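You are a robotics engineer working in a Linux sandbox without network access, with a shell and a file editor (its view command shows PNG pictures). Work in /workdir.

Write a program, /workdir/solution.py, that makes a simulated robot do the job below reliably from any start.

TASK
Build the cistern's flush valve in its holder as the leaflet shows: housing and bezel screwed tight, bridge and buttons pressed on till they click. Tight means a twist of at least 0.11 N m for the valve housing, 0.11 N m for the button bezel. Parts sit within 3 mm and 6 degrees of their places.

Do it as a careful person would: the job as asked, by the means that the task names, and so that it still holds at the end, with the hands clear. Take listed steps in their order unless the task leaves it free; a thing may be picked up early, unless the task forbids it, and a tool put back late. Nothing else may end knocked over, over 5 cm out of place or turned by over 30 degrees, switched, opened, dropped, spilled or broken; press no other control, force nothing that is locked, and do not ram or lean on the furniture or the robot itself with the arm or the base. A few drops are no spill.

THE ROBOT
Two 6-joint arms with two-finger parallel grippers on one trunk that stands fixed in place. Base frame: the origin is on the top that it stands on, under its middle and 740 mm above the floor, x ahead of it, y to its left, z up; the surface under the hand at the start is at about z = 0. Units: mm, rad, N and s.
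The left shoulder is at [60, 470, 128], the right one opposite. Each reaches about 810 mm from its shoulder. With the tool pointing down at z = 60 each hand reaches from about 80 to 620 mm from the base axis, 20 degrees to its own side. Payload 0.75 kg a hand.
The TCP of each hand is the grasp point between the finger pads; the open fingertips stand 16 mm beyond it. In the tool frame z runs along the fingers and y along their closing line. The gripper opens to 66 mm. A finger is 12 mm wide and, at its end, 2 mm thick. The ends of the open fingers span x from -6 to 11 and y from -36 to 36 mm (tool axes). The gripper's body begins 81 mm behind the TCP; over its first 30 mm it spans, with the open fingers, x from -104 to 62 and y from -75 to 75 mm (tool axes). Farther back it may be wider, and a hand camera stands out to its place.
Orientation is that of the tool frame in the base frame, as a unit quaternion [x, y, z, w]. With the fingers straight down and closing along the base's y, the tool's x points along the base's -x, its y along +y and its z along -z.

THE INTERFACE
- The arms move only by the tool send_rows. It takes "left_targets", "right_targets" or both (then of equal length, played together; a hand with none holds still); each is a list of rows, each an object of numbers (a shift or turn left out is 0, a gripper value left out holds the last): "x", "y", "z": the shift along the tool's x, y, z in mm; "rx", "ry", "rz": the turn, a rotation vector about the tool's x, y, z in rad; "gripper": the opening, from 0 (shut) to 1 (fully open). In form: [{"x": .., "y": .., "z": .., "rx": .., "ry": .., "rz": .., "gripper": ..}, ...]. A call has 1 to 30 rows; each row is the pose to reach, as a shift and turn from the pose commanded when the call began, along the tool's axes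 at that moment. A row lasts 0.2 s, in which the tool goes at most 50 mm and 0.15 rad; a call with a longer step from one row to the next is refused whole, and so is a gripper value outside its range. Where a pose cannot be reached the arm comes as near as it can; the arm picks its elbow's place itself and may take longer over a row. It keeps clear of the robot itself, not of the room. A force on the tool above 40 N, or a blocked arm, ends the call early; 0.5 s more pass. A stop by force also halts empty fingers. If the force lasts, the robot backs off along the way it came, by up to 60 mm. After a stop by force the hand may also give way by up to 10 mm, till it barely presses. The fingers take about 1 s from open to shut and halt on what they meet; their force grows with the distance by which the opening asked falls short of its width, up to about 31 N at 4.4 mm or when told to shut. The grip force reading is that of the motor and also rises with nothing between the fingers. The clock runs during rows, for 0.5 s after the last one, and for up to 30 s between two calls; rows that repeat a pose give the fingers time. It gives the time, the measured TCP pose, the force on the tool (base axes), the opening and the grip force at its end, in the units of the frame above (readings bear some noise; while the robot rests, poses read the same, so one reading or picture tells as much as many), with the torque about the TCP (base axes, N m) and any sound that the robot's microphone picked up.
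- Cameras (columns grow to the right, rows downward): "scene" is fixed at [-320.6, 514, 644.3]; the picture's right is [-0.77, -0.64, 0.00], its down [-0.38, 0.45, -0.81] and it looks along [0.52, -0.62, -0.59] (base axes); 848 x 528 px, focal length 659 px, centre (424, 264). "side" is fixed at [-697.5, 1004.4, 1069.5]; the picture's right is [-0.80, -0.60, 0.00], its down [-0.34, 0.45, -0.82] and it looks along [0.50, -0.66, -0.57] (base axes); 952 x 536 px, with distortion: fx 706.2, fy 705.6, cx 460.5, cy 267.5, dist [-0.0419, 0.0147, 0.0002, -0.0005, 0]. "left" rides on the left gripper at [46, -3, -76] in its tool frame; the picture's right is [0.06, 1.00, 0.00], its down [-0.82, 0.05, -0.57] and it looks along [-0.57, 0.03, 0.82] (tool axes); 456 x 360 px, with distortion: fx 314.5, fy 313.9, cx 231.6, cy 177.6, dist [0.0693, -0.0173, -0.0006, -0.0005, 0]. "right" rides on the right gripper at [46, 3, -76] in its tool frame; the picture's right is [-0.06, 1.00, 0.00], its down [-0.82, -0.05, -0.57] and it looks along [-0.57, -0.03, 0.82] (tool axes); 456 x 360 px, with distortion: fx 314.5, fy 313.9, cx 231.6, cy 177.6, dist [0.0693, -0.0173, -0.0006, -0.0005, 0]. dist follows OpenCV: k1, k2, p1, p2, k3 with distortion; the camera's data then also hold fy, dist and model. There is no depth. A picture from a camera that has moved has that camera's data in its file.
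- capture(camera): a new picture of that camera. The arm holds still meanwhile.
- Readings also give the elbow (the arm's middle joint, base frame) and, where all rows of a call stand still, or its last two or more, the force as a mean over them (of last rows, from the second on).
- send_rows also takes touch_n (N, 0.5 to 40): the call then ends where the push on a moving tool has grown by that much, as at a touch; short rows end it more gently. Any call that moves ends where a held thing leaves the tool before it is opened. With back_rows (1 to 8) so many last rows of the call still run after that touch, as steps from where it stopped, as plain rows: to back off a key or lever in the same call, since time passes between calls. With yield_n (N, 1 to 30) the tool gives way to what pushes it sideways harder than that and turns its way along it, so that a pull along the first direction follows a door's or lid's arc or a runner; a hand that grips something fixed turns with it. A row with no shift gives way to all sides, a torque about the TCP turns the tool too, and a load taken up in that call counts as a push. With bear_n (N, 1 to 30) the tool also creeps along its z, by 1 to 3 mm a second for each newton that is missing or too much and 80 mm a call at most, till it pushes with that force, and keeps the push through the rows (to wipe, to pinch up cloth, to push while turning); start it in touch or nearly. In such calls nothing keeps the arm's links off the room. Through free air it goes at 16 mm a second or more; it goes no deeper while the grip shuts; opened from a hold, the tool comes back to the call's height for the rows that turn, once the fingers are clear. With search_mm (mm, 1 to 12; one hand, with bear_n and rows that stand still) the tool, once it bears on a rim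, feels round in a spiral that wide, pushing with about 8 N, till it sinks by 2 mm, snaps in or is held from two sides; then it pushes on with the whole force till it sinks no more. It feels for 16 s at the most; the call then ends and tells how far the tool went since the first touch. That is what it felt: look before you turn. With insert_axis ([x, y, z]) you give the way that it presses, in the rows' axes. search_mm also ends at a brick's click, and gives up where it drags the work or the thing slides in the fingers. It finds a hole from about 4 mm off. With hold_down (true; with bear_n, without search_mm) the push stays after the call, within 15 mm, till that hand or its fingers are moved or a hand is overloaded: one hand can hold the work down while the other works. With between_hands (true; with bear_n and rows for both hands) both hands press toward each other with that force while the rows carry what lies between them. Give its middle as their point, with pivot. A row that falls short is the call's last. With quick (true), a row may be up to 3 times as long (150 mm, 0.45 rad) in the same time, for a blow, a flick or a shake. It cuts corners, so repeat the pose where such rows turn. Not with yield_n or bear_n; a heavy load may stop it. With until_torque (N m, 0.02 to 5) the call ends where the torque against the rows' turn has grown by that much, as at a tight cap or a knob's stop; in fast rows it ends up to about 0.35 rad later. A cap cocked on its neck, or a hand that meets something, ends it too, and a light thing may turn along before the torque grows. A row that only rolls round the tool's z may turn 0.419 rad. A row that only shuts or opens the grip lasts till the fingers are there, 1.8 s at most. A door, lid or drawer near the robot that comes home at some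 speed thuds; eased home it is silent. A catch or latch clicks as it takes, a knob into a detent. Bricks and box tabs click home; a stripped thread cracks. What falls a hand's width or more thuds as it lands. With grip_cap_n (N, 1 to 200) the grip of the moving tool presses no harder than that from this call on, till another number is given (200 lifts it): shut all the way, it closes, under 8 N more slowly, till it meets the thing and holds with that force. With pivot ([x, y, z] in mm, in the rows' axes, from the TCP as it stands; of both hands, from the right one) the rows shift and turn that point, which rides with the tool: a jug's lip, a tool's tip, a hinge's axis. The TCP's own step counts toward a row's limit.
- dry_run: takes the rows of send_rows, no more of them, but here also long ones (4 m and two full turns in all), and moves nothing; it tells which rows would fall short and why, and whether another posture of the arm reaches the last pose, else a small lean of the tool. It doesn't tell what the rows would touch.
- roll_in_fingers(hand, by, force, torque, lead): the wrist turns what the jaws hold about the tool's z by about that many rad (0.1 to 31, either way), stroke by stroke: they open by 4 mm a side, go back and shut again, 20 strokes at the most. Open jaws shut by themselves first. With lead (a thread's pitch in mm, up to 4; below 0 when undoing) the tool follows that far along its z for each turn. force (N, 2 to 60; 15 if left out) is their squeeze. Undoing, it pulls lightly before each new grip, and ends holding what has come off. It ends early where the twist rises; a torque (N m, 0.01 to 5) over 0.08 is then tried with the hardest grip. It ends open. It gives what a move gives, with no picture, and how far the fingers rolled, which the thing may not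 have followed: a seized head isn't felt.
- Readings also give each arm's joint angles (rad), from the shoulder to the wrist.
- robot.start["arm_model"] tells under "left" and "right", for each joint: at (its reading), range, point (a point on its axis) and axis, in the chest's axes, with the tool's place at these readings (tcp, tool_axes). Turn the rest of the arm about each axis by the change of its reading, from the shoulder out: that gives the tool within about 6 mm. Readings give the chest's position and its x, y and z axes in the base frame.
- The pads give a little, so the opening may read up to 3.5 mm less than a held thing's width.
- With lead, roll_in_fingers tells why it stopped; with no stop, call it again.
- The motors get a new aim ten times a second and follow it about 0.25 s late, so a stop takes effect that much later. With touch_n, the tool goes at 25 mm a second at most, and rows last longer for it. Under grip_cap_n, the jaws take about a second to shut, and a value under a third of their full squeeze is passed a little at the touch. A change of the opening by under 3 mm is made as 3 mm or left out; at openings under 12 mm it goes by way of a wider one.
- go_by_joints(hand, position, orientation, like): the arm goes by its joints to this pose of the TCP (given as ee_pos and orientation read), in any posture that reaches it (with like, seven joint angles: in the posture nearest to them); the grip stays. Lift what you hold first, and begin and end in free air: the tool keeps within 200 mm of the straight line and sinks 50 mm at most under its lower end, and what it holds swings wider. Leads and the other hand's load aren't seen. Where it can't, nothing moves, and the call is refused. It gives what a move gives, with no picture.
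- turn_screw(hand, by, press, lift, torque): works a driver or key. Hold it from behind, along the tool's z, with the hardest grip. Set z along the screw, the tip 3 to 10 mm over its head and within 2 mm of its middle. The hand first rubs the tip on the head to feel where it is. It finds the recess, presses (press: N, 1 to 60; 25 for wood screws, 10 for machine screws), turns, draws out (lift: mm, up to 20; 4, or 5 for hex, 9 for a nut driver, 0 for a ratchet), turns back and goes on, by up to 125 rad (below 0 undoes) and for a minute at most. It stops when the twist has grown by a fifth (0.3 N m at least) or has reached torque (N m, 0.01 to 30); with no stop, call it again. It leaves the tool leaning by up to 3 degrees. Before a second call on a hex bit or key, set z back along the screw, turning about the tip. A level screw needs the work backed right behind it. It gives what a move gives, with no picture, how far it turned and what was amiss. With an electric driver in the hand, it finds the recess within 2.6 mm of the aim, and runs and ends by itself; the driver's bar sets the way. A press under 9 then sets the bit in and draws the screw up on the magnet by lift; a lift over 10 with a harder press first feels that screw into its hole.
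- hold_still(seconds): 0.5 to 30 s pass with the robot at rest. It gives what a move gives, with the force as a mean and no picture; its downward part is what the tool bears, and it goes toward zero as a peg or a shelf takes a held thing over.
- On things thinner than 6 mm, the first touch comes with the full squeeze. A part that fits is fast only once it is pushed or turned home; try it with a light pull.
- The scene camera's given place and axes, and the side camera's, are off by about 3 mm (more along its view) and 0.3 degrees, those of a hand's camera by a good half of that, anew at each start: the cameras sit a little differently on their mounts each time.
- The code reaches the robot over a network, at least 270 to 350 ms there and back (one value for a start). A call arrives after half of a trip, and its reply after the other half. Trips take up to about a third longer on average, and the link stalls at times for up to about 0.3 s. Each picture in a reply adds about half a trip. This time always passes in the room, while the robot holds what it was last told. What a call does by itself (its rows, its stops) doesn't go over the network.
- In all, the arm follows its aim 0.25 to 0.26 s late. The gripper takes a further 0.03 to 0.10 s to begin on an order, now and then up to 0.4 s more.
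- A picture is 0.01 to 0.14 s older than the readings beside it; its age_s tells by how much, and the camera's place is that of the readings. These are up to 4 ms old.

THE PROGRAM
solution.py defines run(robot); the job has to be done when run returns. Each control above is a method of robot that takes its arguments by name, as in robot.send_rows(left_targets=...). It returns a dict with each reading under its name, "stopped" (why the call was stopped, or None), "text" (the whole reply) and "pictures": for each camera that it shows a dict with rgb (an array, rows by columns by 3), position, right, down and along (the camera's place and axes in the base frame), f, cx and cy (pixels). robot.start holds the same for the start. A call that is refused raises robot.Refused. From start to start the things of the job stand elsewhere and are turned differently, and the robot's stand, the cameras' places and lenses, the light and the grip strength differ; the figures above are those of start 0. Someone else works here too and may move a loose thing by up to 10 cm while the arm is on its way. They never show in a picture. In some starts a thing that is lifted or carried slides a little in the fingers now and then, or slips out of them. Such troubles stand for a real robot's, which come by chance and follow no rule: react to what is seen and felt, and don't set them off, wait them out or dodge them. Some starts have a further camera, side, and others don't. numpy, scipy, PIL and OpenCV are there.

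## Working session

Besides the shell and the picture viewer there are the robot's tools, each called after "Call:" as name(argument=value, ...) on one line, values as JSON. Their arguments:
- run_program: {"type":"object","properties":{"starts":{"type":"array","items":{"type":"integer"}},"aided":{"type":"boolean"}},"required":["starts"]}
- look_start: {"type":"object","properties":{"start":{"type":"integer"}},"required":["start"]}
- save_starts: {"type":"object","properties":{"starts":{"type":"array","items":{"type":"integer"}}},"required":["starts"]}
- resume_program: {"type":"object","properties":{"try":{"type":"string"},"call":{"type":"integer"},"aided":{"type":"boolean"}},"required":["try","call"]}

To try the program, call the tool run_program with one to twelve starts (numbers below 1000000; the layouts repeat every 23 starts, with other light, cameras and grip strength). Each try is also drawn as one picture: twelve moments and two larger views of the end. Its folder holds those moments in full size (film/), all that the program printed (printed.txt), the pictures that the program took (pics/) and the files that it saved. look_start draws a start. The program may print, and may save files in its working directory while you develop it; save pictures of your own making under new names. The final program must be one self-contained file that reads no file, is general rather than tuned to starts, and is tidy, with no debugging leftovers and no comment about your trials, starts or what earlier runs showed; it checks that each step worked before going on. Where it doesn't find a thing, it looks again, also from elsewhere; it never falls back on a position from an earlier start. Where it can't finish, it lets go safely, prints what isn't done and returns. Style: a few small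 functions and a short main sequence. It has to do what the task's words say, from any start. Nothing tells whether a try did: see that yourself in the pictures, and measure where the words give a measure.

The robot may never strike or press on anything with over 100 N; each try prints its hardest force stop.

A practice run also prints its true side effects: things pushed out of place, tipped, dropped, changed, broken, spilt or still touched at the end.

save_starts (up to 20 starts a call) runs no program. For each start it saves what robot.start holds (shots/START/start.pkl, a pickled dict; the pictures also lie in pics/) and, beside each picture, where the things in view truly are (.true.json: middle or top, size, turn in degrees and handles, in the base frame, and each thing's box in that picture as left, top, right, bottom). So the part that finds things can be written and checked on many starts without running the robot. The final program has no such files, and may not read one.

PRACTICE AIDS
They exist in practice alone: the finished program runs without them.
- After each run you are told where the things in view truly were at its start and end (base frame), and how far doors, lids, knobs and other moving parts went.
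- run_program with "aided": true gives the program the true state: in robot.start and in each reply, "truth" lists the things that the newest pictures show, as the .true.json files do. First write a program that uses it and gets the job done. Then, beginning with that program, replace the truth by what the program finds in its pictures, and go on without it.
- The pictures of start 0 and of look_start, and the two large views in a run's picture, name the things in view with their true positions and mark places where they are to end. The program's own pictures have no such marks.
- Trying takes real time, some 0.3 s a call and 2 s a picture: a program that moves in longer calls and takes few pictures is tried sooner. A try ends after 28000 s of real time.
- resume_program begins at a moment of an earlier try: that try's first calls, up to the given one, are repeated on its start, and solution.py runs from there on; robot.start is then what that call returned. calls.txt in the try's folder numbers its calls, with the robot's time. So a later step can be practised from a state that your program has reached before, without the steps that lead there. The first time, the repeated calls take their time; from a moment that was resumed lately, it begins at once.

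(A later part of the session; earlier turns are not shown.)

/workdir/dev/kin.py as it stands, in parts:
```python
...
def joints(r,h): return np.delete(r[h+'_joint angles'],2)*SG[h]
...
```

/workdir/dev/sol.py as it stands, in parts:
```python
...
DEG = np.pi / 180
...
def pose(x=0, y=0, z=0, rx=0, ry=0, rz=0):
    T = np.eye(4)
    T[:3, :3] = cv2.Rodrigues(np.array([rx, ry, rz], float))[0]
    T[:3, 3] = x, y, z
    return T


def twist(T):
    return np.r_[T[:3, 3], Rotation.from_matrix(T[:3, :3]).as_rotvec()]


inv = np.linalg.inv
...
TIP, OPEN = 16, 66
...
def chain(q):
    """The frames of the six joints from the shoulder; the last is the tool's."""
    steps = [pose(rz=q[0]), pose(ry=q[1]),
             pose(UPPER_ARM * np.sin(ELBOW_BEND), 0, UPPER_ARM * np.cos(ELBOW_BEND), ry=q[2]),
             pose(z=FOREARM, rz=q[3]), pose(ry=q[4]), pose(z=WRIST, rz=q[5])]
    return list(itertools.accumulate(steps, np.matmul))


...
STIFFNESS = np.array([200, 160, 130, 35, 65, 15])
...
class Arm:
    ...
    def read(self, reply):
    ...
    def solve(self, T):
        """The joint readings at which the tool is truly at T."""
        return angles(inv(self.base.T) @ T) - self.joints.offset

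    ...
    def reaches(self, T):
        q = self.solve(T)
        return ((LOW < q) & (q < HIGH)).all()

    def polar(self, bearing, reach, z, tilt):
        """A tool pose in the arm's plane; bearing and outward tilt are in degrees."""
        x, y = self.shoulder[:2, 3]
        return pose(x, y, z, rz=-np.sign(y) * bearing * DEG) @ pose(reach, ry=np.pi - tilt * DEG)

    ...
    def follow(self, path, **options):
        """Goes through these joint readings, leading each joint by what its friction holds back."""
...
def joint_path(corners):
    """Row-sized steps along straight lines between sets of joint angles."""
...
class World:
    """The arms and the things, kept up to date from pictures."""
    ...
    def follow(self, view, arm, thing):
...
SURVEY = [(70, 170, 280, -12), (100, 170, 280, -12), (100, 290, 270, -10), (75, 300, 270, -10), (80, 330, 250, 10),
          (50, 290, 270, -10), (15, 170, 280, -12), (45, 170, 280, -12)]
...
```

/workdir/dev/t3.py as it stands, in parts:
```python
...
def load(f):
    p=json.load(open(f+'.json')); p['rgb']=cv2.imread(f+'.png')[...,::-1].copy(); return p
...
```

```bash
cd /workdir/dev; cat src/g_steps.py; cat wrap.py res.sh lg.sh ov.py mk.sh; cat ../solution.py
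```

```text
# ---------------------------------------------------------------- the steps and their grips

PADS, TIPS = pose(2.5, 0, TIP - 4), np.array([0, 0, TIP])
HOVER, THREAD, STROKE, TIGHT = 18, 6, 100 * DEG, .17


@dataclasses.dataclass
class Step:
    """A part is held across `width` with the fingertips at the height `tips`. It goes to `x` on the
    outlet, meets its guide with its foot at the height `entry` and comes to rest at `seat`."""
    name: str
    width: float
    tips: float
    x: float
    entry: float
    seat: float
    joint: str = 'loose'
    middle: float = 0        # where along its x a button is held
    pressed: tuple = None    # where the fingertips press it: x, z and their opening
    spot: np.ndarray = None  # a place on the table to go to instead of the outlet

    def hold(self, turn, tilt):
        """The tool's pose on the part."""
        return pose(self.middle, 0, self.tips + 4, rz=turn * DEG) @ pose(ry=np.pi - tilt * DEG) @ inv(PADS)

    def goal(self, world, z=0):
        """The part's pose so high above its seat."""
        base = world.things['outlet'].place if self.spot is None else self.spot
        return base @ pose(self.x, 0, self.seat + z)


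STEPS = [Step('seal', 17.6, 7, 0, 78, 38.3, 'snug'),
         Step('piston', 15, 69, 0, 78, 56.5),
         Step('housing', 58.2, 93, 0, 144, 44.3, 'screw'),
         Step('tube', 24.5, 92, 54, 57, 38),
         Step('float', 31.4, 20, -52, 159, 78),
         Step('collar', 19.4, 4, -52, 159, 114.3),
         Step('bridge', 49.7, 14, 0, 159, 140.3, 'click', pressed=(0, 11.6, 55)),
         Step('first rod', 12.9, 32, -10, 174, 152.3),
         Step('second rod', 12.9, 32, 10, 174, 152.3),
         Step('bezel', 55, 30, 0, 197, 168.3, 'screw'),
         Step('small button', 40.8, 14, 0, 206, 194, 'click', -5, (-11, 21.1, 0)),
         Step('large button', 41.6, 14, 0, 206, 194, 'click', 1, (10, 21.5, 0))]


def best_turn(arm, gap, turns, poses, width):
    """The turn about the part's axis that gives the hand room and leaves its wrist straightest."""
    best = np.inf, None
    level = [turn for turn in turns if abs(poses(turn)[0][2, 1]) < .15]
    for cost, turn in sorted((abs(arm.solve(poses(turn)[0])[5]), turn) for turn in level):
        if cost < best[0] and all(map(arm.reaches, poses(turn))):
            room = min(gap(T, min(width, OPEN), None) for T in poses(turn))
            if room > 1.5:
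                best = min(best, (cost + max(20 / room - 1, 0), turn))
    return best


def choose_grip(world, step, start):
    """The arm, and the tool's pose on the part when taking it at `start` and when setting it."""
    thing, least, best = world.things[step.name], np.inf, None
    ends = step.goal(world), step.goal(world, step.entry - step.seat + HOVER)
    turns, upright = np.arange(0, 360, 180 if step.middle else 15), start[2, 2] > .9
    gap = room_for(world, world.arms[0], [thing], False, start[0, 3])
    for tilt, arm in itertools.product(sorted(range(-36, 37, 4) if upright else range(-60, 61, 3), key=abs), world.arms):
        cost = abs(tilt) / 5 * upright + norm((start - arm.shoulder)[:2, 3]) / 150
        for group in [] if cost > least else [turns] if thing.round else turns[:, None]:
            setting = best_turn(arm, gap, group, lambda a: [T @ step.hold(a, tilt) for T in ends], step.width + 8)
            if cost + setting[0] < least:
                taking = best_turn(arm, gap, group, lambda a: [pose(z=z) @ start @ step.hold(a, tilt) for z in (0, 45)],
                                   step.width + 18)
                if cost + setting[0] + taking[0] < least:
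                    least, best = cost + setting[0] + taking[0], (arm, step.hold(taking[1], tilt), step.hold(setting[1], tilt))
    return best


def plan(world, step):
    """The next move of a part and its grip: to its place, or to a spot from where a hand can take it there."""
    thing, outlet = world.things[step.name], world.things['outlet'].place
    if grip := choose_grip(world, step, thing.place) if thing.place[2, 2] > .9 else None:
        return step, grip
    taken = np.vstack([skin(FIXTURES)] + [carry(each.place, each.skin) for each in world.known() if each is not thing])
    spots = [xy for xy in itertools.product(range(-10, 240, 60), range(-300, 301, 60))
             if norm(taken - [*xy, 0]).min() > 35 + norm(thing.skin[:, :2]).max()]
    for xy, yaw in itertools.product(sorted(spots, key=lambda xy: norm(xy - outlet[:2, 3])), (0, 60, -60)[:3 - 2 * thing.round]):
        spot = pose(*xy, rz=twist(outlet)[5] + yaw * DEG)
        stopover = dataclasses.replace(step, x=0, entry=0, seat=0, joint='loose', spot=spot)
        if (grip := choose_grip(world, stopover, thing.place)) and choose_grip(world, step, spot):
            return stopover, grip
    raise Trouble(f'no hand can get at the {step.name}')


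# ---------------------------------------------------------------- taking and setting

def creep(arm, goal, point, end, pace=7, push=6, until=lambda left: False):
    """Lowers the tool towards goal() till it is `end` above it, steering a point of the tool onto
    the goal's vertical. It stops early where it bears on something; gives the height that is left."""
    for _ in range(50):
        T, G = arm.tool.place @ pose(*point), goal() @ pose(*point)
        left = T[2, 3] - G[2, 3]
        if left < end + 1 or arm.push > push or until(left):
            break
        way, down = twist(inv(T) @ pose(z=left) @ G), min(pace, left - end, (33 - arm.push) / 2)
        arm.line(pose(z=-down) @ T @ pose(*way * .7) @ pose(*-point))
    return left


def steady(arm, goal, point, within=1.2):
    """Corrects the tool sideways till a point of it is this near the goal's vertical."""
    height = carry(arm.tool.place, point)[2]
    for _ in range(6):
        T, G = arm.tool.place @ pose(*point), goal() @ pose(*point)
        way = twist(inv(T) @ pose(z=max(height, T[2, 3]) - G[2, 3]) @ G)
        if norm((T - G)[:2, 3]) < within and norm(way[3:]) < 1.2 * within * DEG:
            return
        arm.line(T @ pose(*way * .7) @ pose(*-point))


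def grasp(arm, thing, step, taking):
    """Shuts the fingers on a part, which centres it between them."""
    arm.grip(0)
    if abs(arm.width - step.width) > 5:
        raise Trouble(f'the fingers have missed the {thing.name}')
    x, _, z, _, pitch, yaw = twist(inv(arm.tool.place @ PADS) @ thing.place @ taking @ PADS)
    lever = adjoint(thing.hold @ PADS)
    thing.play = lever @ spread(1.5, .3, 1.5, .5, 2, .1 if thing.round else 2) @ lever.T
    thing.put(PADS @ pose(x, 0, z, 0, pitch, 0 if thing.round else yaw) @ inv(thing.hold @ PADS), thing.play, arm.tool)
    thing.state, thing.width, arm.load = 'held', arm.width, thing


def take(world, arm, step, taking):
    """Comes down over a part, making sure on the way that it is still there, and grips it."""
    thing, seen_at = world.things[step.name], world.things[step.name].place

    def goal():
        return thing.place @ taking
    clear = carry(seen_at, thing.skin)[:, 2].max() - carry(goal(), TIPS)[2]
    watch(world, world.other(arm), step.entry, seen_at)
    travel(world, arm, pose(z=clear + 30) @ goal(), OPEN)
    for height in (clear + 8, 0, None):
        world.look(arm)
        if (thing.score or 0) < MISSED or norm((thing.place - seen_at)[:3, 3]) > 15:
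            raise Trouble(f'the {thing.name} is not where it was')
        if height:
            arm.grip(step.width + 18)
        elif height == 0:
            steady(arm, goal, TIPS)
        if height is not None and creep(arm, goal, TIPS, height, 11) > height + 5:
            raise Trouble(f'the fingers have come down on something at the {thing.name}')
    grasp(arm, thing, step, taking)


def look_at_load(world, arm, cameras):
    """Finds anew how the part sits in the fingers, as it may have slid."""
    for wide in (1, 12):
        arm.load.loosen(wide * arm.load.play)
        if world.sees(arm.load, cameras):
            return


def bring(world, arm, step):
    """Lifts the held part and carries it over its place."""
    arm.line(pose(z=45) @ arm.tool.place, step=8)
    look_at_load(world, arm, [arm])
    travel(world, arm, step.goal(world, step.entry - step.seat + HOVER) @ inv(arm.load.T))
    if step.spot is None:
        watch(world, world.other(arm), step.entry)


def lower(world, arm, step):
    """Lines the held part up with its place and lowers it till it is home."""
    thing, depth, arm.clicked = arm.load, step.entry - step.seat, False

    def goal():
        return step.goal(world) @ inv(thing.T)

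    def ends(left):
        caught = left > depth - 2.5 and arm.push > 7 and step.joint != 'snug'
        return caught or arm.clicked and step.joint == 'click' or left < 1.5 and arm.push > 3 and step.joint == 'loose'
    for _ in range(4):
        for height in (10, 5):
            look_at_load(world, arm, [arm, world.other(arm)])
            creep(arm, goal, thing.T[:3, 3], depth + height, 6)
        steady(arm, goal, thing.T[:3, 3], 1)
        left = creep(arm, goal, thing.T[:3, 3], -4, 7, {'screw': 6, 'snug': 28}.get(step.joint, 16), ends)
        if left < (2.5 if step.joint != 'click' else 6):
            return
        arm.ease()
        arm.line(pose(z=8) @ arm.tool.place)
    raise Trouble(f'the {thing.name} does not go into its place')


def let_go(world, arm, step):
    thing, outlet = arm.load, world.things['outlet']
    arm.ease()
    doubt = spread(1, 1, 2.5, 1.5, 1.5, .1 if thing.round else 2)
    if step.spot is None:
        thing.put(pose(step.x, 0, step.seat), doubt, outlet)
        outlet.loosen(spread(.4, .4, .1, .2, .2, 1))
    else:
        thing.put(step.spot, doubt + spread(3, 3, 0, 0, 0, 0))
    thing.state, arm.load = 'set' if thing.parent else 'loose', None
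    arm.grip(step.width + 10)
    withdraw(arm, thing)


def withdraw(arm, thing):
    """Raises the fingertips clear of a part."""
    rise = carry(thing.place, thing.skin)[:, 2].max() + 22 - carry(arm.tool.place, TIPS)[2]
    arm.line(pose(z=max(rise, 5)) @ arm.tool.place, step=8)


def check(world, step, low, high):
    """Makes sure by eye that a part stands on its place, within these heights over its seat."""
    thing = world.things[step.name]
    if not world.sees(thing, world.arms):
        thing.loosen(spread(3, 3, 8, 4, 4, .1 if thing.round else 5))
        if not world.sees(thing, world.arms):
            thing.state = 'lost'
            raise Trouble(f'the {thing.name} is not seen in its place')
    x, y, z, *turn = twist(inv(step.goal(world)) @ thing.place)
    if np.hypot(x, y) > 3 or not low < z < high or norm(np.array(turn[:3 - thing.round])) > 6 * DEG:
        raise Trouble(f'the {thing.name} does not sit in its place')


# ---------------------------------------------------------------- screwing and pressing

def stroke(arm, idling):
    """Turns the gripped part, in small steps once it resists; tells whether it has got tight."""
    idle = np.clip(np.median(idling), .03, .1)
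    twists = [arm.roll(STROKE, until_torque=.08)]
    felt = arm.reply['stopped']
    idling += [] if felt else twists
    while len(twists) < 14 and (max(twists[-2:]) > idle + .06 or felt and len(twists) < 7):
        twists.append(arm.roll(3 * DEG))
        if min(twists[-2:]) > idle + TIGHT:
            return True
    return False


def screw(world, step):
    """Screws a part down stroke by stroke, with the hand upright and its fingers beside the float's rod."""
    thing, idling = world.things[step.name], [.04]

    def grip(turn, z=0):
        sunk = np.clip(thing.T[2, 3] - step.seat, -THREAD, 0)
        return step.goal(world, sunk + z + step.tips + TIP) @ pose(rz=turn + STROKE / 2) @ pose(ry=np.pi)
    arm, turn = min(itertools.product(world.arms, (0, np.pi)), key=lambda choice: (
        not choice[0].reaches(grip(choice[1], 22)), norm((choice[0].tool.place - thing.place)[:2, 3]),
        abs(choice[0].solve(grip(choice[1]))[5] + STROKE / 2)))
    watch(world, world.other(arm), step.entry)
    travel(world, arm, grip(turn, 26), OPEN)
    for _ in range(22):
        steady(arm, lambda: grip(turn), TIPS)
        creep(arm, lambda: grip(turn), TIPS, 1, 10)
        arm.grip(0, 25)
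        rolled, tight = arm.joints.read[5], stroke(arm, idling)
        if tight:
            arm.ease()
        arm.grip(OPEN)
        thing.loosen(spread(.2, .2, 1.5, .3, .3, .1))
        world.things['outlet'].loosen(spread(.4, .4, .1, .1, .1, 2))
        world.look(world.other(arm))
        if tight:
            return withdraw(arm, thing)
        arm.roll(rolled - arm.joints.read[5], .35)
    raise Trouble(f'the {thing.name} does not get tight')


def press(world, arm, step):
    """Presses a part on with the fingertips till it clicks."""
    thing, (x, z, width) = world.things[step.name], step.pressed
    pads = thing.hold @ PADS
    pads[:3, 3] = x, 0, z + 4

    def goal():
        return step.goal(world) @ pads @ inv(PADS)
    arm.grip(width)
    creep(arm, goal, TIPS, 12, 10)
    steady(arm, goal, TIPS)
    creep(arm, goal, TIPS, -8, 5, 29, lambda _: arm.clicked)
    arm.ease()
    thing.loosen(spread(.5, .5, 3, 1, 1, 1))
    withdraw(arm, thing)
    if not arm.clicked:
        raise Trouble(f'the {thing.name} has not clicked')


# ---------------------------------------------------------------- the job

def fit(world, step):
    """Does what is left to do of a step, and checks it."""
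    thing = world.things[step.name]
    while thing.state != 'set':
        find(world, thing)
        move, (arm, taking, thing.hold) = plan(world, step)
        take(world, arm, move, taking)
        bring(world, arm, move)
        lower(world, arm, move)
        let_go(world, arm, move)
    arm = min(world.arms, key=lambda arm: norm((arm.tool.place - thing.place)[:2, 3]))
    if step.joint == 'screw':
        check(world, step, -THREAD - 3, 3)
        screw(world, step)
    elif step.joint == 'click' and not arm.clicked:
        press(world, arm, step)
    sunk = THREAD * (step.joint == 'screw')
    check(world, step, -sunk - 3, -sunk + 2.5)


def begin(robot):
    world = World(robot)
    for arm in world.arms:
        back = arm.polar(abs(arm.joints.read[0]) / DEG, 170, 290, 0)
        arm.follow(joint_path([arm.joints.read, arm.solve(back), arm.solve(arm.polar(*SURVEY[-1]))]), width=OPEN)
        world.gauge_camera(arm)
    for arm in world.arms:
        survey(world, arm)
    return world


def run(robot):
    world = begin(robot)
    for step in STEPS:
        fit(world, step)
"""development wrapper: logs calls, looks and truth"""
import sys,os,time,traceback,pickle
import sol
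from sol import *
from dbg import overlay
np.set_printoptions(precision=1,suppress=True,linewidth=200)
S=type('S',(),dict(n=0,truth={},world=None,time=0,looks=[],moves=[]))
def f(v,p=1): return '['+' '.join(f'{x:.{p}f}' for x in np.ravel(v))+']'
def tw(T): return twist(T)/[1,1,1,DEG,DEG,DEG]
def lean(T): return np.r_[T[:3,3],T[0,2]/DEG,T[1,2]/DEG,np.arctan2(T[1,0],T[0,0])/DEG]
class Spy:
    def __init__(s,r): s.r=r; s.start=r.start; s.Refused=r.Refused
    def __getattr__(s,name):
        def call(**kw):
            r=getattr(s.r,name)(**kw); S.n+=1; S.time=r.get('time_s',S.time)
            if r.get('truth') and name=='capture':
                rods=[t for t in r['truth'] if t['name']=='push rod']
                S.truth.update({t['name']:t for t in r['truth']}); S.fresh=r['truth']
            extra={k:v for k,v in r.items() if k not in s.start and v!='' and not any(x in k for x in ('allow','mean force','truth','stops so far','stopped'))}
            if name!='capture': extra.update({'txt':l for l in r['text'].split('\n') if not l.startswith(('left','right','time_s','chest','heard','stopped'))})
            if extra or r.get('stopped'): print('   !',S.n,name,extra,r.get('stopped'))
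            return r
        return call
def true_of(name):
    key='push rod' if 'rod' in name else name.split()[0]; o=S.truth.get('valve outlet'); out=''
    for t in getattr(S,'fresh',[]):
        if key in t['name'] and o:
            O=pose(*o['centre'][:2],0,rz=o['yaw']*DEG)@pose(-5.6)
            out+=f" true{f(carry(inv(O),t['centre'])[:2],0)} z{f(t['foot_top_z'],0)} tilt {t['tilt']} yaw {(t['yaw']-o['yaw']+180)%360-180:.0f}"
    return out
def save(w,name):
    r=w.robot
    for o in (w,*w.arms): o.robot=None
    pickle.dump((w,S.n,S.truth),open(f'state_{S.n}.pkl','wb'))
    for o in (w,*w.arms): o.robot=r
def restore(robot,run,n):
    w,S.n,S.truth=pickle.load(open(f'/workdir/runs/{run}/state_{n}.pkl','rb')); S.world=w
    for o in (w,*w.arms): o.robot=robot
    for a in w.arms: a.sliding=np.zeros(6); a.push=0; a.clicked=False
    for t in w.things.values(): t.shape=SHAPES[t.name]
    return w
def patch():
    look0=World.look
    def look(w,arm,*a,**k):
        before={n:t.state for n,t in w.things.items()}; S.world=w
        v=look0(w,arm,*a,**k); t=w.things.get(getattr(S,'part',None)); msg=''
        if t and t.state!='lost' and w.things['outlet'].state!='lost':
            msg=f"{t.name} {t.state} "+(f"{t.score:.2f}/{t.debug[0]:.1f}/{t.surprise:.0f}" if t.score is not None and hasattr(t,'debug') else '-')+f" {f(lean(inv(w.things['outlet'].place)@t.place))}"+(f" grip{f(tw(t.hold@t.T)[:5])}" if t.state=='held' else '')+true_of(t.name)
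        low=' '.join(f'{n[:5]}:{x.score:.2f}'+(f'/{x.surprise:.0f}!' if getattr(x,'surprise',0)>4 else '') for n,x in w.things.items() if x.score is not None and (x.score<sol.KEPT or getattr(x,'surprise',0)>4) and x is not t)
        ch=' '.join(f'{n}->{x.state}' for n,x in w.things.items() if x.state!=before[n])
        print(' look',S.n,arm.side[0],msg,'| low' if low else '',low,ch)
        cv2.imwrite(f'ov/{S.n:04d}.jpg',overlay(w,arm,v,text=f'{S.n} {arm.side}'),[cv2.IMWRITE_JPEG_QUALITY,92]); return v
    World.look=look
    send0=Arm.send
    def send(arm,changes,width=None,**k):
        q0,t0=arm.joints.read.copy(),arm.torque.copy()
        try: send0(arm,changes,width,**k)
        finally:
            S.moves.append((S.n,arm.side,q0,t0,changes[-1],arm.joints.read.copy(),arm.torque.copy(),getattr(arm,'want',None),S.stack[-1] if S.stack else '')); arm.want=None
            w=S.world; rel=''
            if w and arm.load: rel='part'+f(lean(inv(w.things['outlet'].place)@arm.load.place))
            elif w and getattr(S,'part',None): rel='tip'+f(carry(inv(w.things[S.part].place)@arm.tool.place,[2.5,0,16]))
            print('    mv',S.n,arm.side[0],len(changes),rel,'F',f(arm.force),'M',f(arm.reply[arm.side+'_moment'],2),'w',arm.width,k if k else '')
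    Arm.send=send
    follow0=Arm.follow
    def follow(arm,path,**k):
        arm.want=path[-1] if len(path)<=30 else None; return follow0(arm,path,**k)
    Arm.follow=follow; S.stack=[]
    def traced(name):
        g=getattr(sol,name)
        def h(*a,**k):
            st=[x for x in a if isinstance(x,Step)]
            if st: S.part=st[0].name
            if name in ('fit','screw','press'): save(a[0],f'{name}_{S.part.split()[0]}')
            print(' '*len(S.stack)+'>',name,S.part if st else '',f'#{S.n} t={S.time:.0f}'); S.stack.append(name)
            try:
                r=g(*a,**k)
                if name=='plan': print('   chosen',None if r[0].spot is None else lean(r[0].spot),[x.side if isinstance(x,Arm) else (round(float(np.arccos(min(1,-x[2,2]))/DEG)),round(float(np.arctan2(-x[0,1],x[1,1])/DEG))) for x in r[1]])
                return r
            except Trouble as e: print('   TROUBLE in',name,e); raise
            finally: S.stack.pop()
        setattr(sol,name,h)
    for n in 'fit survey watch travel plan lower creep steady grasp take bring let_go screw press find stand_up check'.split():
        if hasattr(sol,n): traced(n)
    sol.NOTE=lambda *a: print('  NOTE',*[f(x,2) if isinstance(x,(float,np.ndarray)) else x for x in a])
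def main(robot,body):
    real=sys.stdout; sys.stdout=open('log.txt','w',buffering=1); os.makedirs('ov',exist_ok=True); patch(); t0=time.time()
    try: body(Spy(robot))
    except Exception: traceback.print_exc(file=sys.stdout)
    pickle.dump(S.moves,open('moves.pkl','wb')); print('real time',round(time.time()-t0),'cpu',round(time.process_time())); sys.stdout=real
#!/bin/sh
# res.sh run n first last [python lines]
cat > /workdir/solution.py <<F
import sys; sys.path.insert(0,'/workdir/dev')
import wrap, sol
from sol import *
def body(robot):
    w=wrap.restore(robot,'$1',$2)
    $5
    for st in STEPS[$3:$4]: sol.fit(w,st)
    wrap.save(w,'end')
def run(robot):
    wrap.main(robot, body)
F
#!/bin/sh
# compact log: drops fine moves in free air and trace lines of helpers
grep -v -E '> (creep|steady|travel|watch|plan|find|take|grasp|survey)| mv [0-9]+ . [0-9]+ (tip| F)' /workdir/runs/$1*/log.txt | sed -E 's/ +/ /g; s/ M \[[^]]* ([-0-9.]+)\]/ M\1/; s/\{.grip_cap_n.: 200\}//' | cut -c1-190
import sys
from common import *
run=glob.glob(f'/workdir/runs/{sys.argv[1]}*')[0]; ims=[cv2.imread(f'{run}/ov/{int(n):04d}.jpg') for n in sys.argv[2:]]
sheet(ims,min(len(ims),2 if len(ims)<5 else 3),scale=1 if len(ims)<3 else .8 if len(ims)<5 else .6)
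#!/bin/sh
cd /workdir/dev && cat src/*.py > sol.py
import sys; sys.path.insert(0,'/workdir/dev')
import wrap, sol
from sol import *
def body(robot):
    w=wrap.restore(robot,'018_start0',634)
    w.things['bezel'].T[2,3]=162.3
    for st in STEPS[10:12]: sol.fit(w,st)
    wrap.save(w,'end')
def run(robot):
    wrap.main(robot, body)
```

View /workdir/start0/pics/000_scene.png

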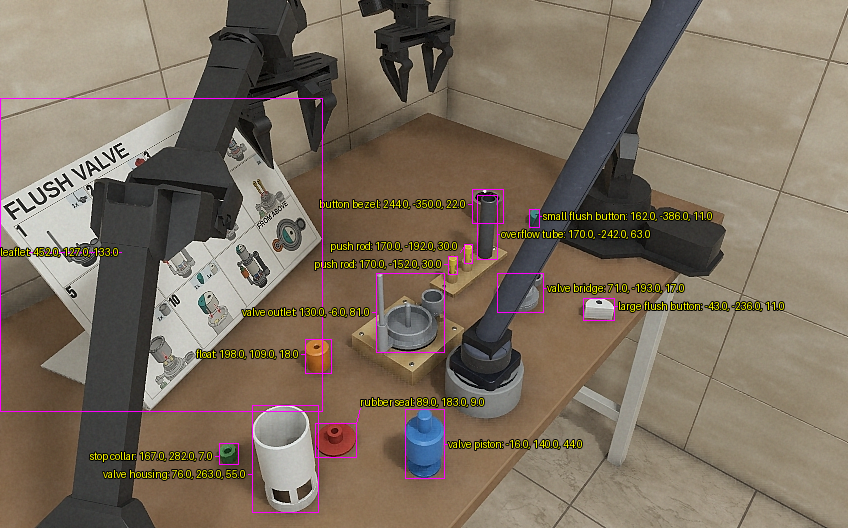

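```bash
cd /workdir; ls runs; cut -c1-330 runs/019_start0/log.txt | head -40; cat dev/common.py dev/feas.py dev/dbg.py
```

```text
003_start0
004_start0
004_start3
005_start0
005_start5
006_start0
007_start0
007_start11
008_start1
008_start10
008_start14
008_start2
008_start20
008_start21
008_start3
008_start4
008_start6
008_start8
009_start0
010_start0
011_start0
012_start0
013_start0
014_start0
015_start0
016_start0
017_start0
018_start0
019_start0
> fit small button #634 t=0
 > find  #634 t=0
 > plan small button #634 t=0
   chosen [  50.  -120.     0.     0.     0.   -33.6] ['right', (4, 180), (4, 180)]
 > take small button #634 t=0
  > watch  #634 t=0
   > travel  #634 t=0
    mv 635 l 5 tip[-414.2 -398.2 152.0] F [0.7 0.3 2.0] M [-0.04 0.08 -0.01] w 65.7 
  > travel  #635 t=1083
   ! 636 send_rows {'right hand out of reach, approached as far as the arm can': "row 22 (row 22: the arm would meet the robot's body; short by 17.0 mm and 0.017 rad)"} None
    mv 636 r 24 tip[-2.6 0.4 84.2] F [3.0 3.6 2.8] M [-0.10 0.25 -0.08] w 66.1 
 look 637 r small button loose 0.55/1.0/0 [391.7 49.9 -1.4 0.2 0.4 -34.9] true[383 52] z[0 22] tilt 0 yaw -36   
    mv 638 r 3 tip[-2.4 0.8 84.2] F [2.5 4.3 3.1] M [-0.11 0.16 0.00] w 58.9 {'grip_cap_n': 200}
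  > creep  #638 t=1091
   ! 639 send_rows {'right hand out of reach, approached as far as the arm can': "row 1 (row 1: the arm would meet the robot's body; short by 3.0 mm and 0.017 rad)"} None
    mv 639 r 4 tip[-2.3 0.6 83.3] F [2.6 2.4 3.6] M [-0.13 0.17 -0.01] w 58.9 
   ! 640 send_rows {'right hand out of reach, approached as far as the arm can': "row 1 (row 1: the arm would meet the robot's body; short by 4.0 mm and 0.017 rad)"} None
    mv 640 r 4 tip[-2.3 0.6 83.3] F [3.6 2.2 4.3] M [-0.13 0.15 0.01] w 58.9 
   ! 641 send_rows {'right hand out of reach, approached as far as the arm can': "row 1 (row 1: the arm would meet the robot's body; short by 4.0 mm and 0.017 rad)"} None
    mv 641 r 4 tip[-2.3 0.6 83.3] F [3.7 2.0 3.0] M [-0.13 0.24 -0.01] w 58.9 
   ! 642 send_rows {'right hand out of reach, approached as far as the arm can': "row 1 (row 1: the arm would meet the robot's body; short by 4.0 mm and 0.017 rad)"} None
    mv 642 r 4 tip[-2.3 0.6 83.3] F [3.0 3.0 4.0] M [-0.13 0.21 -0.01] w 58.9 
   ! 643 send_rows {'right hand out of reach, approached as far as the arm can': "row 1 (row 1: the arm would meet the robot's body; short by 4.0 mm and 0.017 rad)"} None
    mv 643 r 4 tip[-2.3 0.6 83.3] F [2.7 3.3 3.0] M [-0.18 0.20 0.00] w 58.9 
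   ! 644 send_rows {'right hand out of reach, approached as far as the arm can': "row 1 (row 1: the arm would meet the robot's body; short by 4.0 mm and 0.017 rad)"} None
    mv 644 r 4 tip[-2.3 0.6 83.3] F [2.6 3.0 3.9] M [-0.18 0.19 -0.03] w 58.9 
   ! 645 send_rows {'right hand out of reach, approached as far as the arm can': "row 1 (row 1: the arm would meet the robot's body; short by 4.0 mm and 0.017 rad)"} None
    mv 645 r 4 tip[-2.3 0.6 83.3] F [3.0 2.7 2.0] M [-0.16 0.24 -0.02] w 58.9 
   ! 646 send_rows {'right hand out of reach, approached as far as the arm can': "row 1 (row 1: the arm would meet the robot's body; short by 5.0 mm and 0.017 rad)"} None
    mv 646 r 4 tip[-2.3 0.6 83.3] F [2.6 2.3 2.8] M [-0.15 0.20 -0.03] w 58.9 
   ! 647 send_rows {'right hand out of reach, approached as far as the arm can': "row 1 (row 1: the arm would meet the robot's body; short by 4.0 mm and 0.017 rad)"} None
    mv 647 r 4 tip[-2.3 0.6 83.3] F [2.9 2.5 3.8] M [-0.15 0.25 -0.08] w 58.9 
   ! 648 send_rows {'right hand out of reach, approached as far as the arm can': "row 1 (row 1: the arm would meet the robot's body; short by 5.0 mm and 0.017 rad)"} None
    mv 648 r 4 tip[-2.3 0.6 83.3] F [2.3 3.3 2.4] M [-0.14 0.19 -0.04] w 58.9 
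   ! 649 send_rows {'right hand out of reach, approached as far as the arm can': "row 1 (row 1: the arm would meet the robot's body; short by 5.0 mm and 0.017 rad)"} None
    mv 649 r 4 tip[-2.3 0.6 83.3] F [3.7 3.1 2.3] M [-0.11 0.24 -0.03] w 58.9 
   ! 650 send_rows {'right hand out of reach, approached as far as the arm can': "row 1 (row 1: the arm would meet the robot's body; short by 4.0 mm and 0.017 rad)"} None
    mv 650 r 4 tip[-2.3 0.6 83.3] F [3.0 3.8 3.2] M [-0.15 0.23 0.01] w 58.9 
   ! 651 send_rows {'right hand out of reach, approached as far as the arm can': "row 1 (row 1: the arm would meet the robot's body; short by 4.0 mm and 0.017 rad)"} None
    mv 651 r 4 tip[-2.3 0.6 83.3] F [3.4 2.7 2.9] M [-0.14 0.25 -0.04] w 58.9 
import json, pickle, glob, os, numpy as np, cv2
def truth(s):
    T={}
    for f in sorted(glob.glob(f'/workdir/shots/{s}/pics/*.true.json')):
        for t in json.load(open(f))['things']:
            n=t['name']
            if n=='push rod':
                n='rod %d %d'%tuple(t['centre'][:2])
            T[n]=t
    return T
def start(s):
    return pickle.load(open(f'/workdir/shots/{s}/start.pkl','rb'))
def sheet(ims, cols, out='/workdir/dev/m.png', scale=1.0):
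    h=max(i.shape[0] for i in ims); w=max(i.shape[1] for i in ims)
    ims=[cv2.copyMakeBorder(i,0,h-i.shape[0],0,w-i.shape[1],cv2.BORDER_CONSTANT) for i in ims]
    while len(ims)%cols: ims.append(np.zeros_like(ims[0]))
    m=np.vstack([np.hstack(ims[i:i+cols]) for i in range(0,len(ims),cols)])
    if scale!=1: m=cv2.resize(m,None,fx=scale,fy=scale,interpolation=cv2.INTER_CUBIC if scale>1 else cv2.INTER_AREA)
    cv2.imwrite(out,m)
def plot(series,title='',w=300,h=220,line=True):
    im=np.full((h,w,3),255,np.uint8); X=np.hstack([s[0] for s in series]); Y=np.hstack([s[1] for s in series])
    x0,x1,y0,y1=X.min(),X.max()+1e-9,Y.min(),Y.max()+1e-9
    for (x,y),col in zip(series,[(200,0,0),(0,0,220),(0,150,0),(0,0,0),(200,0,200),(0,160,200)]*3):
        p=np.c_[10+(np.array(x)-x0)/(x1-x0)*(w-20),h-20-(np.array(y)-y0)/(y1-y0)*(h-40)].astype(np.int32)
        if line: cv2.polylines(im,[p],False,col,1,cv2.LINE_AA)
        for q in p: cv2.circle(im,tuple(map(int,q)),2,col,-1)
    cv2.putText(im,title,(5,13),0,.42,(0,0,0)); cv2.putText(im,'x %.2f..%.2f y %.2f..%.2f'%(x0,x1,y0,y1),(5,h-4),0,.42,(0,0,0))
    return im
import sys,time
from common import *
import sol
from sol import *
from off1 import true_places,Mock
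def make(s):
    R=Mock(); R.start=start(s); w=World(R); W=true_places(s); rods=[T for n,T in W if n=='rod']
    for n,t in w.things.items():
        c=[rods[n[0]=='s']] if 'rod' in n and len(rods)>(n[0]=='s') else [T for k,T in W if k==n.split()[0].replace('holder','outlet')]
        if c: t.put(c[0],SHAKE); t.state='loose'
    return w
def desc(x): return (round(float(np.arcsin((np.cross(x[:3,1],x[:3,2]))[2])/DEG)),round(float(np.arctan2(-x[0,1],x[1,1])/DEG)))
if __name__=='__main__':
  for s in map(int,sys.argv[1:]):
    w=make(s); out=[]
    for st in STEPS:
        t=w.things[st.name]
        if t.state=='lost': out.append(st.name[:4]+'?')
        else:
          try:
            a,h1,h2=choose_grip(w,st)[:3]; out.append(f'{st.name[:4]}:{a.side[0]}{-desc(h1)[0]}')
          except Trouble: out.append(f'{st.name.upper()}{t.T[:2,3].round()}')
        t.put(pose(st.x,0,st.seat-6*(st.joint=='screw')),SHAKE,w.things['outlet']); t.state='set'
    print(s,*out,flush=True)
from common import *
import sol
from sol import *
def overlay(w,arm,view,k=2,names=None,text=''):
    im=cv2.resize(view.lens['rgb'][...,::-1],None,fx=k,fy=k,interpolation=cv2.INTER_CUBIC); labels=[]
    for t in w.known():
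        if names and t.name not in names: continue
        T=inv(arm.camera.place)@t.place
        if not view.inside(view.project(carry(T,t.skin[::7]))).any(): continue
        P,tg,share=view.outline(t.shape,T,w.screens(arm,t,T))
        if len(P)==0: continue
        uv,n,_=view.normals(T,P,tg); off,clear=view.nearest_edges(uv,n,np.ones(view.free.shape,np.float32),1)
        for (u,v),c in zip((uv+.5)*k-.5,clear): cv2.circle(im,(int(u*16),int(v*16)),12,(0,255,0) if c>.3 else (0,0,255),-1,cv2.LINE_AA,4)
        labels.append(f'{t.name[:5]} {t.score:.2f}' if t.score is not None else '')
    im=im[::-1,::-1].copy()
    for i,l in enumerate([text]+[l for l in labels if l]): cv2.putText(im,l,(4,14+14*i),0,.45,(0,255,255),1,cv2.LINE_AA)
    return im
```

```bash
cd /workdir; cat > solution.py <<'F'
import sys; sys.path.insert(0,'/workdir/dev')
import sol, pickle, time
from sol import *
def run(robot):
    w=World(robot); out=[]
    for arm in w.arms:
        back = arm.polar(abs(arm.joints.read[0]) / DEG, 170, 290, 0)
        arm.follow(joint_path([arm.joints.read, arm.solve(back), arm.solve(arm.polar(*SURVEY[-1]))]), width=OPEN)
    arm=w.arms[1]
    origin=inv(arm.shoulder@chain(arm.joints.read+arm.torque/STIFFNESS)[-1])
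    def dry(Ts):
        rows=[dict(zip(('x','y','z','rx','ry','rz'),twist(origin@T).tolist())) for T in Ts]
        try: r=robot.dry_run(right_targets=rows)
        except robot.Refused as e: return {'refused':str(e)}
        return {k:v for k,v in r.items() if k!='pictures'}
    t0=time.time()
    for reach,turn in ((125,0),(125,90),(200,0),(700,0)):
        print(reach,turn,dry([arm.polar(45,reach,z,0)@pose(rz=turn*DEG) for z in (200,100,20)]))
        print(reach,turn,dry([arm.polar(45,reach,z,0)@pose(rz=turn*DEG) for z in (20,)]))
    print(time.time()-t0)
    for tilt in (-20,-10,0,10):
      for turn in range(-150,151,30):
        for reach in range(100,211,15):
            T=arm.polar(45,reach,25,tilt)@pose(rz=turn*DEG)
            out.append((tilt,turn,reach,T,dry([arm.polar(45,250,200,0)@pose(rz=turn*DEG),T])))
    pickle.dump(out,open('dry.pkl','wb'))
    print(time.time()-t0)
F
```

```text
(no output)
```

Call:
run_program(starts=[0], aided=true)

```text
start 0: the program ran to its end; ended at 122 s after 362 calls; force stops 0; side effects: none; picture: runs/020_start0/film.png
truly, at the start (base frame, mm): rubber seal middle [89.0, 183.0, 9.0], turned -86.0 degrees; valve piston middle [-16.0, 140.0, 44.0], turned -103.0 degrees; overflow tube middle [170.0, -242.0, 63.0], turned -90.0 degrees; float middle [198.0, 109.0, 18.0], turned -89.0 degrees; stop collar middle [167.0, 282.0, 7.0], turned -62.0 degrees; push rod middle [170.0, -152.0, 30.0], turned -90.0 degrees; push rod middle [170.0, -192.0, 30.0], turned -90.0 degrees; valve housing middle [76.0, 263.0, 55.0], turned -92.0 degrees; valve bridge middle [71.0, -193.0, 17.0], turned -82.0 degrees; button bezel middle [244.0, -350.0, 22.0], turned -86.0 degrees; large flush button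 middle [-43.0, -236.0, 11.0], turned -56.0 degrees; small flush button middle [162.0, -386.0, 11.0], turned -129.0 degrees; leaflet middle [452.0, 127.0, 133.0], turned -74.0 degrees; valve outlet middle [130.0, -6.0, 81.0], turned -90.0 degrees
truly, at the end (base frame, mm): rubber seal middle [89.0, 183.0, 9.0], turned -86.0 degrees; valve piston middle [-16.0, 140.0, 44.0], turned -103.0 degrees; overflow tube middle [170.0, -242.0, 63.0], turned -90.0 degrees; float middle [198.0, 109.0, 18.0], turned -89.0 degrees; stop collar middle [167.0, 282.0, 7.0], turned -62.0 degrees; push rod middle [170.0, -152.0, 30.0], turned -90.0 degrees; push rod middle [170.0, -192.0, 30.0], turned -90.0 degrees; valve housing middle [76.0, 263.0, 55.0], turned -92.0 degrees; valve bridge middle [71.0, -193.0, 17.0], turned -82.0 degrees; button bezel middle [244.0, -350.0, 22.0], turned -86.0 degrees; large flush button middle [-43.0, -236.0, 11.0], turned -56.0 degrees; small flush button middle [162.0, -386.0, 11.0], turned -129.0 degrees; leaflet middle [452.0, 127.0, 133.0], turned -74.0 degrees; valve outlet middle [130.0, -6.0, 81.0], turned -90.0 degrees
t': 0, 'foot_top_z': [0.0, 265.0]}, {'name': 'valve outlet', 'centre': [130.0, -6.0, 81.0], 'size': [129.0, 82.0, 157.0], 'yaw': -90.0, 'tilt': 0, 'foot_top_z': [2.0, 159.0]}]}
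700 0 {'stopped': None, 'text': 'right hand would fall short: row 1 (row 1: the arm is stretched; short by 140.0 mm and 0.052 rad; no clear posture reaches the last pose from here)', 'right hand would fall short': 'row 1 (row 1: the arm is stretched; short by 140.0 mm and 0.052 rad; no clear posture reaches the last pose from here)', 'truth': [{'name': 'rubber seal', 'centre': [89.0, 183.0, 9.0], 'size': [49.0, 49.0, 18.0], 'yaw': -86.0, 'tilt': 0, 'foot_top_z': [0.0, 18.0]}, {'name': 'valve piston', 'centre': [-16.0, 140.0, 44.0], 'size': [44.0, 44.0, 88.0], 'yaw': -103.0, 'tilt': 0, 'foot_top_z': [0.0, 88.0]}, {'name': 'overflow tube', 'centre': [170.0, -242.0, 63.0], 'size': [25.0, 25.0, 110.0], 'yaw': -90.0, 'tilt': 0, 'foot_top_z': [8.0, 118.0]}, {'name': 'float', 'centre': [198.0, 109.0, 18.0], 'size': [32.0, 32.0, 36.0], 'yaw': -89.0, 'tilt': 0, 'foot_top_z': [0.0, 36.0]}, {'name': 'stop collar', 'centre': [167.0, 282.0, 7.0], 'size': [20.0, 20.0, 14.0], 'yaw': -62.0, 'tilt': 0, 'foot_top_z': [0.0, 14.0]}, {'name': 'push rod', 'centre': [170.0, -152.0, 30.0], 'size': [13.0, 13.0, 44.0], 'yaw': -90.0, 'tilt': 0, 'foot_top_z': [8.0, 52.0]}, {'name': 'push rod', 'centre': [170.0, -192.0, 30.0], 'size': [13.0, 13.0, 44.0], 'yaw': -90.0, 'tilt': 0, 'foot_top_z': [8.0, 52.0]}, {'name': 'valve housing', 'centre': [76.0, 263.0, 55.0], 'size': [58.0, 58.0, 110.0], 'yaw': -92.0, 'tilt': 0, 'foot_top_z': [0.0, 110.0]}, {'name': 'valve bridge', 'centre': [71.0, -193.0, 17.0], 'size': [131.0, 65.0, 34.0], 'yaw': -82.0, 'tilt': 0, 'foot_top_z': [0.0, 34.0]}, {'name': 'button bezel', 'centre': [244.0, -350.0, 22.0], 'size': [56.0, 56.0, 44.0], 'yaw': -86.0, 'tilt': 0, 'foot_top_z': [0.0, 44.0]}, {'name': 'large flush button', 'centre': [-43.0, -236.0, 11.0], 'size': [24.0, 42.0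, 22.0], 'yaw': -56.0, 'tilt': 0, 'foot_top_z': [0.0, 22.0]}, {'name': 'small flush button', 'centre': [162.0, -386.0, 11.0], 'size': [18.0, 41.0, 22.0], 'yaw': -129.0, 'tilt': 0, 'foot_top_z': [0.0, 22.0]}, {'name': 'leaflet', 'centre': [452.0, 127.0, 133.0], 'size': [420.0, 193.0, 265.0], 'yaw': -74.0, 'tilt': 0, 'foot_top_z': [0.0, 265.0]}, {'name': 'valve outlet', 'centre': [130.0, -6.0, 81.0], 'size': [129.0, 82.0, 157.0], 'yaw': -90.0, 'tilt': 0, 'foot_top_z': [2.0, 159.0]}]}
1.669032335281372
69.47600984573364
```

```bash
cd /workdir; sed "s/'truth'.*//" runs/020_start0/printed.txt | cut -c1-420; python - <<'F'
import pickle,re,collections
o=pickle.load(open('runs/020_start0/dry.pkl','rb'))
rows=collections.defaultdict(list); why=collections.Counter()
for tilt,turn,reach,T,r in o:
    t=r.get('right hand would fall short') or r.get('refused') or ''
    why[re.sub(r'[\d.]+','#',t)]+=1
    m=re.search(r'short by ([\d.]+)',t)
    rows[tilt,turn].append(('b' if 'body' in t else 'x' if t else '.')+(m.group(1)[:-2] if m else ''))
print('reach',list(range(100,211,15)))
for k,v in rows.items(): print(k,*[f'{x:>5}' for x in v])
print(why)
F
```

```text
125 0 {'stopped': None, 'text': "right hand would fall short: row 3 (row 3: the arm would meet the robot's body; short by 36.0 mm and 0.0 rad; no clear posture reaches the last pose from here; it does with the tool turned by [-0.192, 0.192, 0.0] rad about the base axes)", 'right hand would fall short': "row 3 (row 3: the arm would meet the robot's body; short by 36.0 mm and 0.0 rad; no clear posture reaches the last 
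125 0 {'stopped': None, 'text': "right hand would fall short: row 1 (row 1: the arm would meet the robot's body; short by 22.0 mm and 0.017 rad; no clear posture reaches the last pose from here; it does with the tool turned by [-0.192, 0.192, 0.0] rad about the base axes)", 'right hand would fall short': "row 1 (row 1: the arm would meet the robot's body; short by 22.0 mm and 0.017 rad; no clear posture reaches the l
125 90 {'stopped': None, 'text': "right hand would fall short: row 3 (row 3: the arm would meet the robot's body; short by 80.0 mm and 0.0 rad; no clear posture reaches the last pose from here)", 'right hand would fall short': "row 3 (row 3: the arm would meet the robot's body; short by 80.0 mm and 0.0 rad; no clear posture reaches the last pose from here)", 
125 90 {'stopped': None, 'text': "right hand would fall short: row 1 (row 1: the arm would meet the robot's body; short by 81.0 mm and 0.489 rad; no clear posture reaches the last pose from here)", 'right hand would fall short': "row 1 (row 1: the arm would meet the robot's body; short by 81.0 mm and 0.489 rad; no clear posture reaches the last pose from here)", 
200 0 {'stopped': None, 'text': 'every row is in reach', 'every row is in reach': '', 
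200 0 {'stopped': None, 'text': 'every row is in reach', 'every row is in reach': '', 
700 0 {'stopped': None, 'text': 'right hand would fall short: row 1, 2, 3 (row 1: joint 5 at its end (1 is at the shoulder); short by 192.0 mm and 0.07 rad; no clear posture reaches the last pose from here)', 'right hand would fall short': 'row 1, 2, 3 (row 1: joint 5 at its end (1 is at the shoulder); short by 192.0 mm and 0.07 rad; no clear posture reaches the last pose from here)', 
700 0 {'stopped': None, 'text': 'right hand would fall short: row 1 (row 1: the arm is stretched; short by 140.0 mm and 0.052 rad; no clear posture reaches the last pose from here)', 'right hand would fall short': 'row 1 (row 1: the arm is stretched; short by 140.0 mm and 0.052 rad; no clear posture reaches the last pose from here)', 
1.669032335281372
69.47600984573364
reach [100, 115, 130, 145, 160, 175, 190, 205]
(-20, -150)   b58   b40   b18     .     .     .     .     .
(-20, -120)   b78   b62   b46   b26     .     .     .     .
(-20, -90)   b81   b64   b45   b23     .     .     .     .
(-20, -60)   b79   b62   b43   b21     .     .     .     .
(-20, -30)   b54   b35    b7     .     .     .     .     .
(-20, 0)   b36    b8     .     .     .     .     .     .
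(-20, 30)   b64   b43   b20     .     .     .     .     .
(-20, 60)   b82   b65   b46   b25     .     .     .     .
(-20, 90)   b79   b62   b44   b23     .     .     .     .
(-20, 120)   b74   b60   b42   b23     .     .     .     .
(-20, 150)   b51   b29     .     .     .     .     .     .
(-10, -150)   b61   b45   b28    b9     .     .     .     .
(-10, -120)   b78   b65   b50   b35   b17     .     .     .
(-10, -90)   b79   b65   b49   b32    b8     .     .     .
(-10, -60)   b80   b65   b49   b32   b12     .     .     .
(-10, -30)   b56   b36   b16     .     .     .     .     .
(-10, 0)   b33   b13     .     .     .     .     .     .
(-10, 30)   b66   b47   b27    b9     .     .     .     .
(-10, 60)   b82   b67   b52   b34   b15     .     .     .
(-10, 90)   b79   b65   b49   b32    b9     .     .     .
(-10, 120)   b75   b62   b48   b32   b16     .     .     .
(-10, 150)   b53   b36   b17     .     .     .     .     .
(0, -150)   b64   b50   b36   b20     .     .     .     .
(0, -120)   b80   b68   b54   b43   b28    b9     .     .
(0, -90)   b81   b68   b54   b39   b22     .     .     .
(0, -60)   b82   b67   b54   b39   b24    b9     .     .
(0, -30)   b59   b42   b25   b13     .     .     .     .
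(0, 0)   b39   b23    b8     .     .     .     .     .
(0, 30)   b67   b52   b36   b21    b3     .     .     .
(0, 60)   b83   b70   b57   b42   b27   b10     .     .
(0, 90)   b81   b68   b53   b39   b22     .     .     .
(0, 120)   b78   b65   b53   b41   b26    b9     .     .
(0, 150)   b56   b43   b26   b10     .     .     .     .
(10, -150)   b67   b54   b42   b29   b16     .     .     .
(10, -120)   b82   b71   b60   b49   b37   b22     .     .
(10, -90)   b82   b71   b58   b46   b33   b14     .     .
(10, -60)   b83   b71   b59   b47   b35   b24     .     .
(10, -30)   b61   b47   b33   b24    b3     .     .     .
(10, 0)   b43   b29   b18     .     .     .     .     .
(10, 30)   b70   b56   b43   b31   b19     .     .     .
(10, 60)   b85   b73   b61   b48   b37   b25     .     .
(10, 90)   b82   b71   b58   b46   b33   b14     .     .
(10, 120)   b80   b69   b59   b47   b36   b23     .     .
(10, 150)   b61   b48   b36   b22    b9     .     .     .
Counter({'': 156, "row # (row #: the arm would meet the robot's body; short by # mm and # rad; no clear posture reaches the last pose from here)": 144, "row # (row #: the arm would meet the robot's body; short by # mm and # rad; no clear posture reaches the last pose from here; it does with the tool turned by [-#, #, #] rad about the base axes)": 23, "row # (row #: the arm would meet the robot's body; short by # mm and # rad; no clear posture reaches the last pose from here; it does with the tool turned by [-#, #, -#] rad about the base axes)": 16, "row # (row #: the arm would meet the robot's body; short by # mm and # rad; no clear posture reaches the last pose from here; it does with the tool turned by [-#, -#, #] rad about the base axes)": 10, "row # (row #: the arm would meet the robot's body; short by # mm and #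 rad; no clear posture reaches the last pose from here; it does with the tool turned by [-#, -#, -#] rad about the base axes)": 2, "row # (row #: the arm would meet the robot's body; short by # mm and # rad; no clear posture reaches the last pose from here; it does with the tool turned by [#, #, -#] rad about the base axes)": 1})
```

```bash
cd /workdir; cat > solution.py <<'F'
import sys; sys.path.insert(0,'/workdir/dev')
import sol, pickle, time
from sol import *
def run(robot):
    w=World(robot); out=[]; rng=np.random.default_rng(0)
    for arm in w.arms:
        back = arm.polar(abs(arm.joints.read[0]) / DEG, 170, 290, 0)
        arm.follow(joint_path([arm.joints.read, arm.solve(back), arm.solve(arm.polar(*SURVEY[-1]))]), width=OPEN)
    def dry(arm,Ts):
        origin=inv(arm.shoulder@chain(arm.joints.read+arm.torque/STIFFNESS)[-1])
        rows=[dict(zip(('x','y','z','rx','ry','rz'),twist(origin@T).tolist())) for T in Ts]
        try: r=robot.dry_run(**{arm.side+'_targets':rows})
        except robot.Refused as e: return 'refused '+str(e)
        return r['text']
    while len(out)<1000:
        arm=w.arms[rng.integers(2)]; kind=len(out)%2
        turn,tilt=rng.uniform(-160,160),rng.uniform(-40,40)
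        if kind==0: P=arm.polar(rng.uniform(0,110),rng.uniform(105,200),rng.uniform(15,70),0)
        else:
            a,r=rng.uniform(-120,120)*DEG,rng.uniform(70,200); x,y=r*np.cos(a)-60,r*np.sin(a)-arm.shoulder[1,3]
            P=arm.polar(abs(np.arctan2(y,x))/DEG,np.hypot(x,y),rng.uniform(15,230),0); tilt/=2
        T=P@pose(rz=turn*DEG)@pose(ry=tilt*DEG)
        if arm.reaches(T) and arm.reaches(pose(z=60)@T):
            out.append((kind,arm.side,T,dry(arm,[arm.polar(45,250,200,0)@pose(rz=turn*DEG),pose(x=150*kind,z=60*(1-kind))@T,T])))
    pickle.dump(out,open('dry.pkl','wb'))
F
```

```text
(no output)
```

Call:
run_program(starts=[0], aided=true)

```text
start 0: the program ran to its end; ended at 325 s after 1002 calls; force stops 0; side effects: none; picture: runs/021_start0/film.png
truly, at the start (base frame, mm): rubber seal middle [89.0, 183.0, 9.0], turned -86.0 degrees; valve piston middle [-16.0, 140.0, 44.0], turned -103.0 degrees; overflow tube middle [170.0, -242.0, 63.0], turned -90.0 degrees; float middle [198.0, 109.0, 18.0], turned -89.0 degrees; stop collar middle [167.0, 282.0, 7.0], turned -62.0 degrees; push rod middle [170.0, -152.0, 30.0], turned -90.0 degrees; push rod middle [170.0, -192.0, 30.0], turned -90.0 degrees; valve housing middle [76.0, 263.0, 55.0], turned -92.0 degrees; valve bridge middle [71.0, -193.0, 17.0], turned -82.0 degrees; button bezel middle [244.0, -350.0, 22.0], turned -86.0 degrees; large flush button middle [-43.0, -236.0, 11.0], turned -56.0 degrees; small flush button middle [162.0, -386.0, 11.0], turned -129.0 degrees; leaflet middle [452.0, 127.0, 133.0], turned -74.0 degrees; valve outlet middle [130.0, -6.0, 81.0], turned -90.0 degrees
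truly, at the end (base frame, mm): rubber seal middle [89.0, 183.0, 9.0], turned -86.0 degrees; valve piston middle [-16.0, 140.0, 44.0], turned -103.0 degrees; overflow tube middle [170.0, -242.0, 63.0], turned -90.0 degrees; float middle [198.0, 109.0, 18.0], turned -89.0 degrees; stop collar middle [167.0, 282.0, 7.0], turned -62.0 degrees; push rod middle [170.0, -152.0, 30.0], turned -90.0 degrees; push rod middle [170.0, -192.0, 30.0], turned -90.0 degrees; valve housing middle [76.0, 263.0, 55.0], turned -92.0 degrees; valve bridge middle [71.0, -193.0, 17.0], turned -82.0 degrees; button bezel middle [244.0, -350.0, 22.0], turned -86.0 degrees; large flush button middle [-43.0, -236.0, 11.0], turned -56.0 degrees; small flush button middle [162.0, -386.0, 11.0], turned -129.0 degrees; leaflet middle [452.0, 127.0, 133.0], turned -74.0 degrees; valve outlet middle [130.0, -6.0, 81.0], turned -90.0 degrees
```

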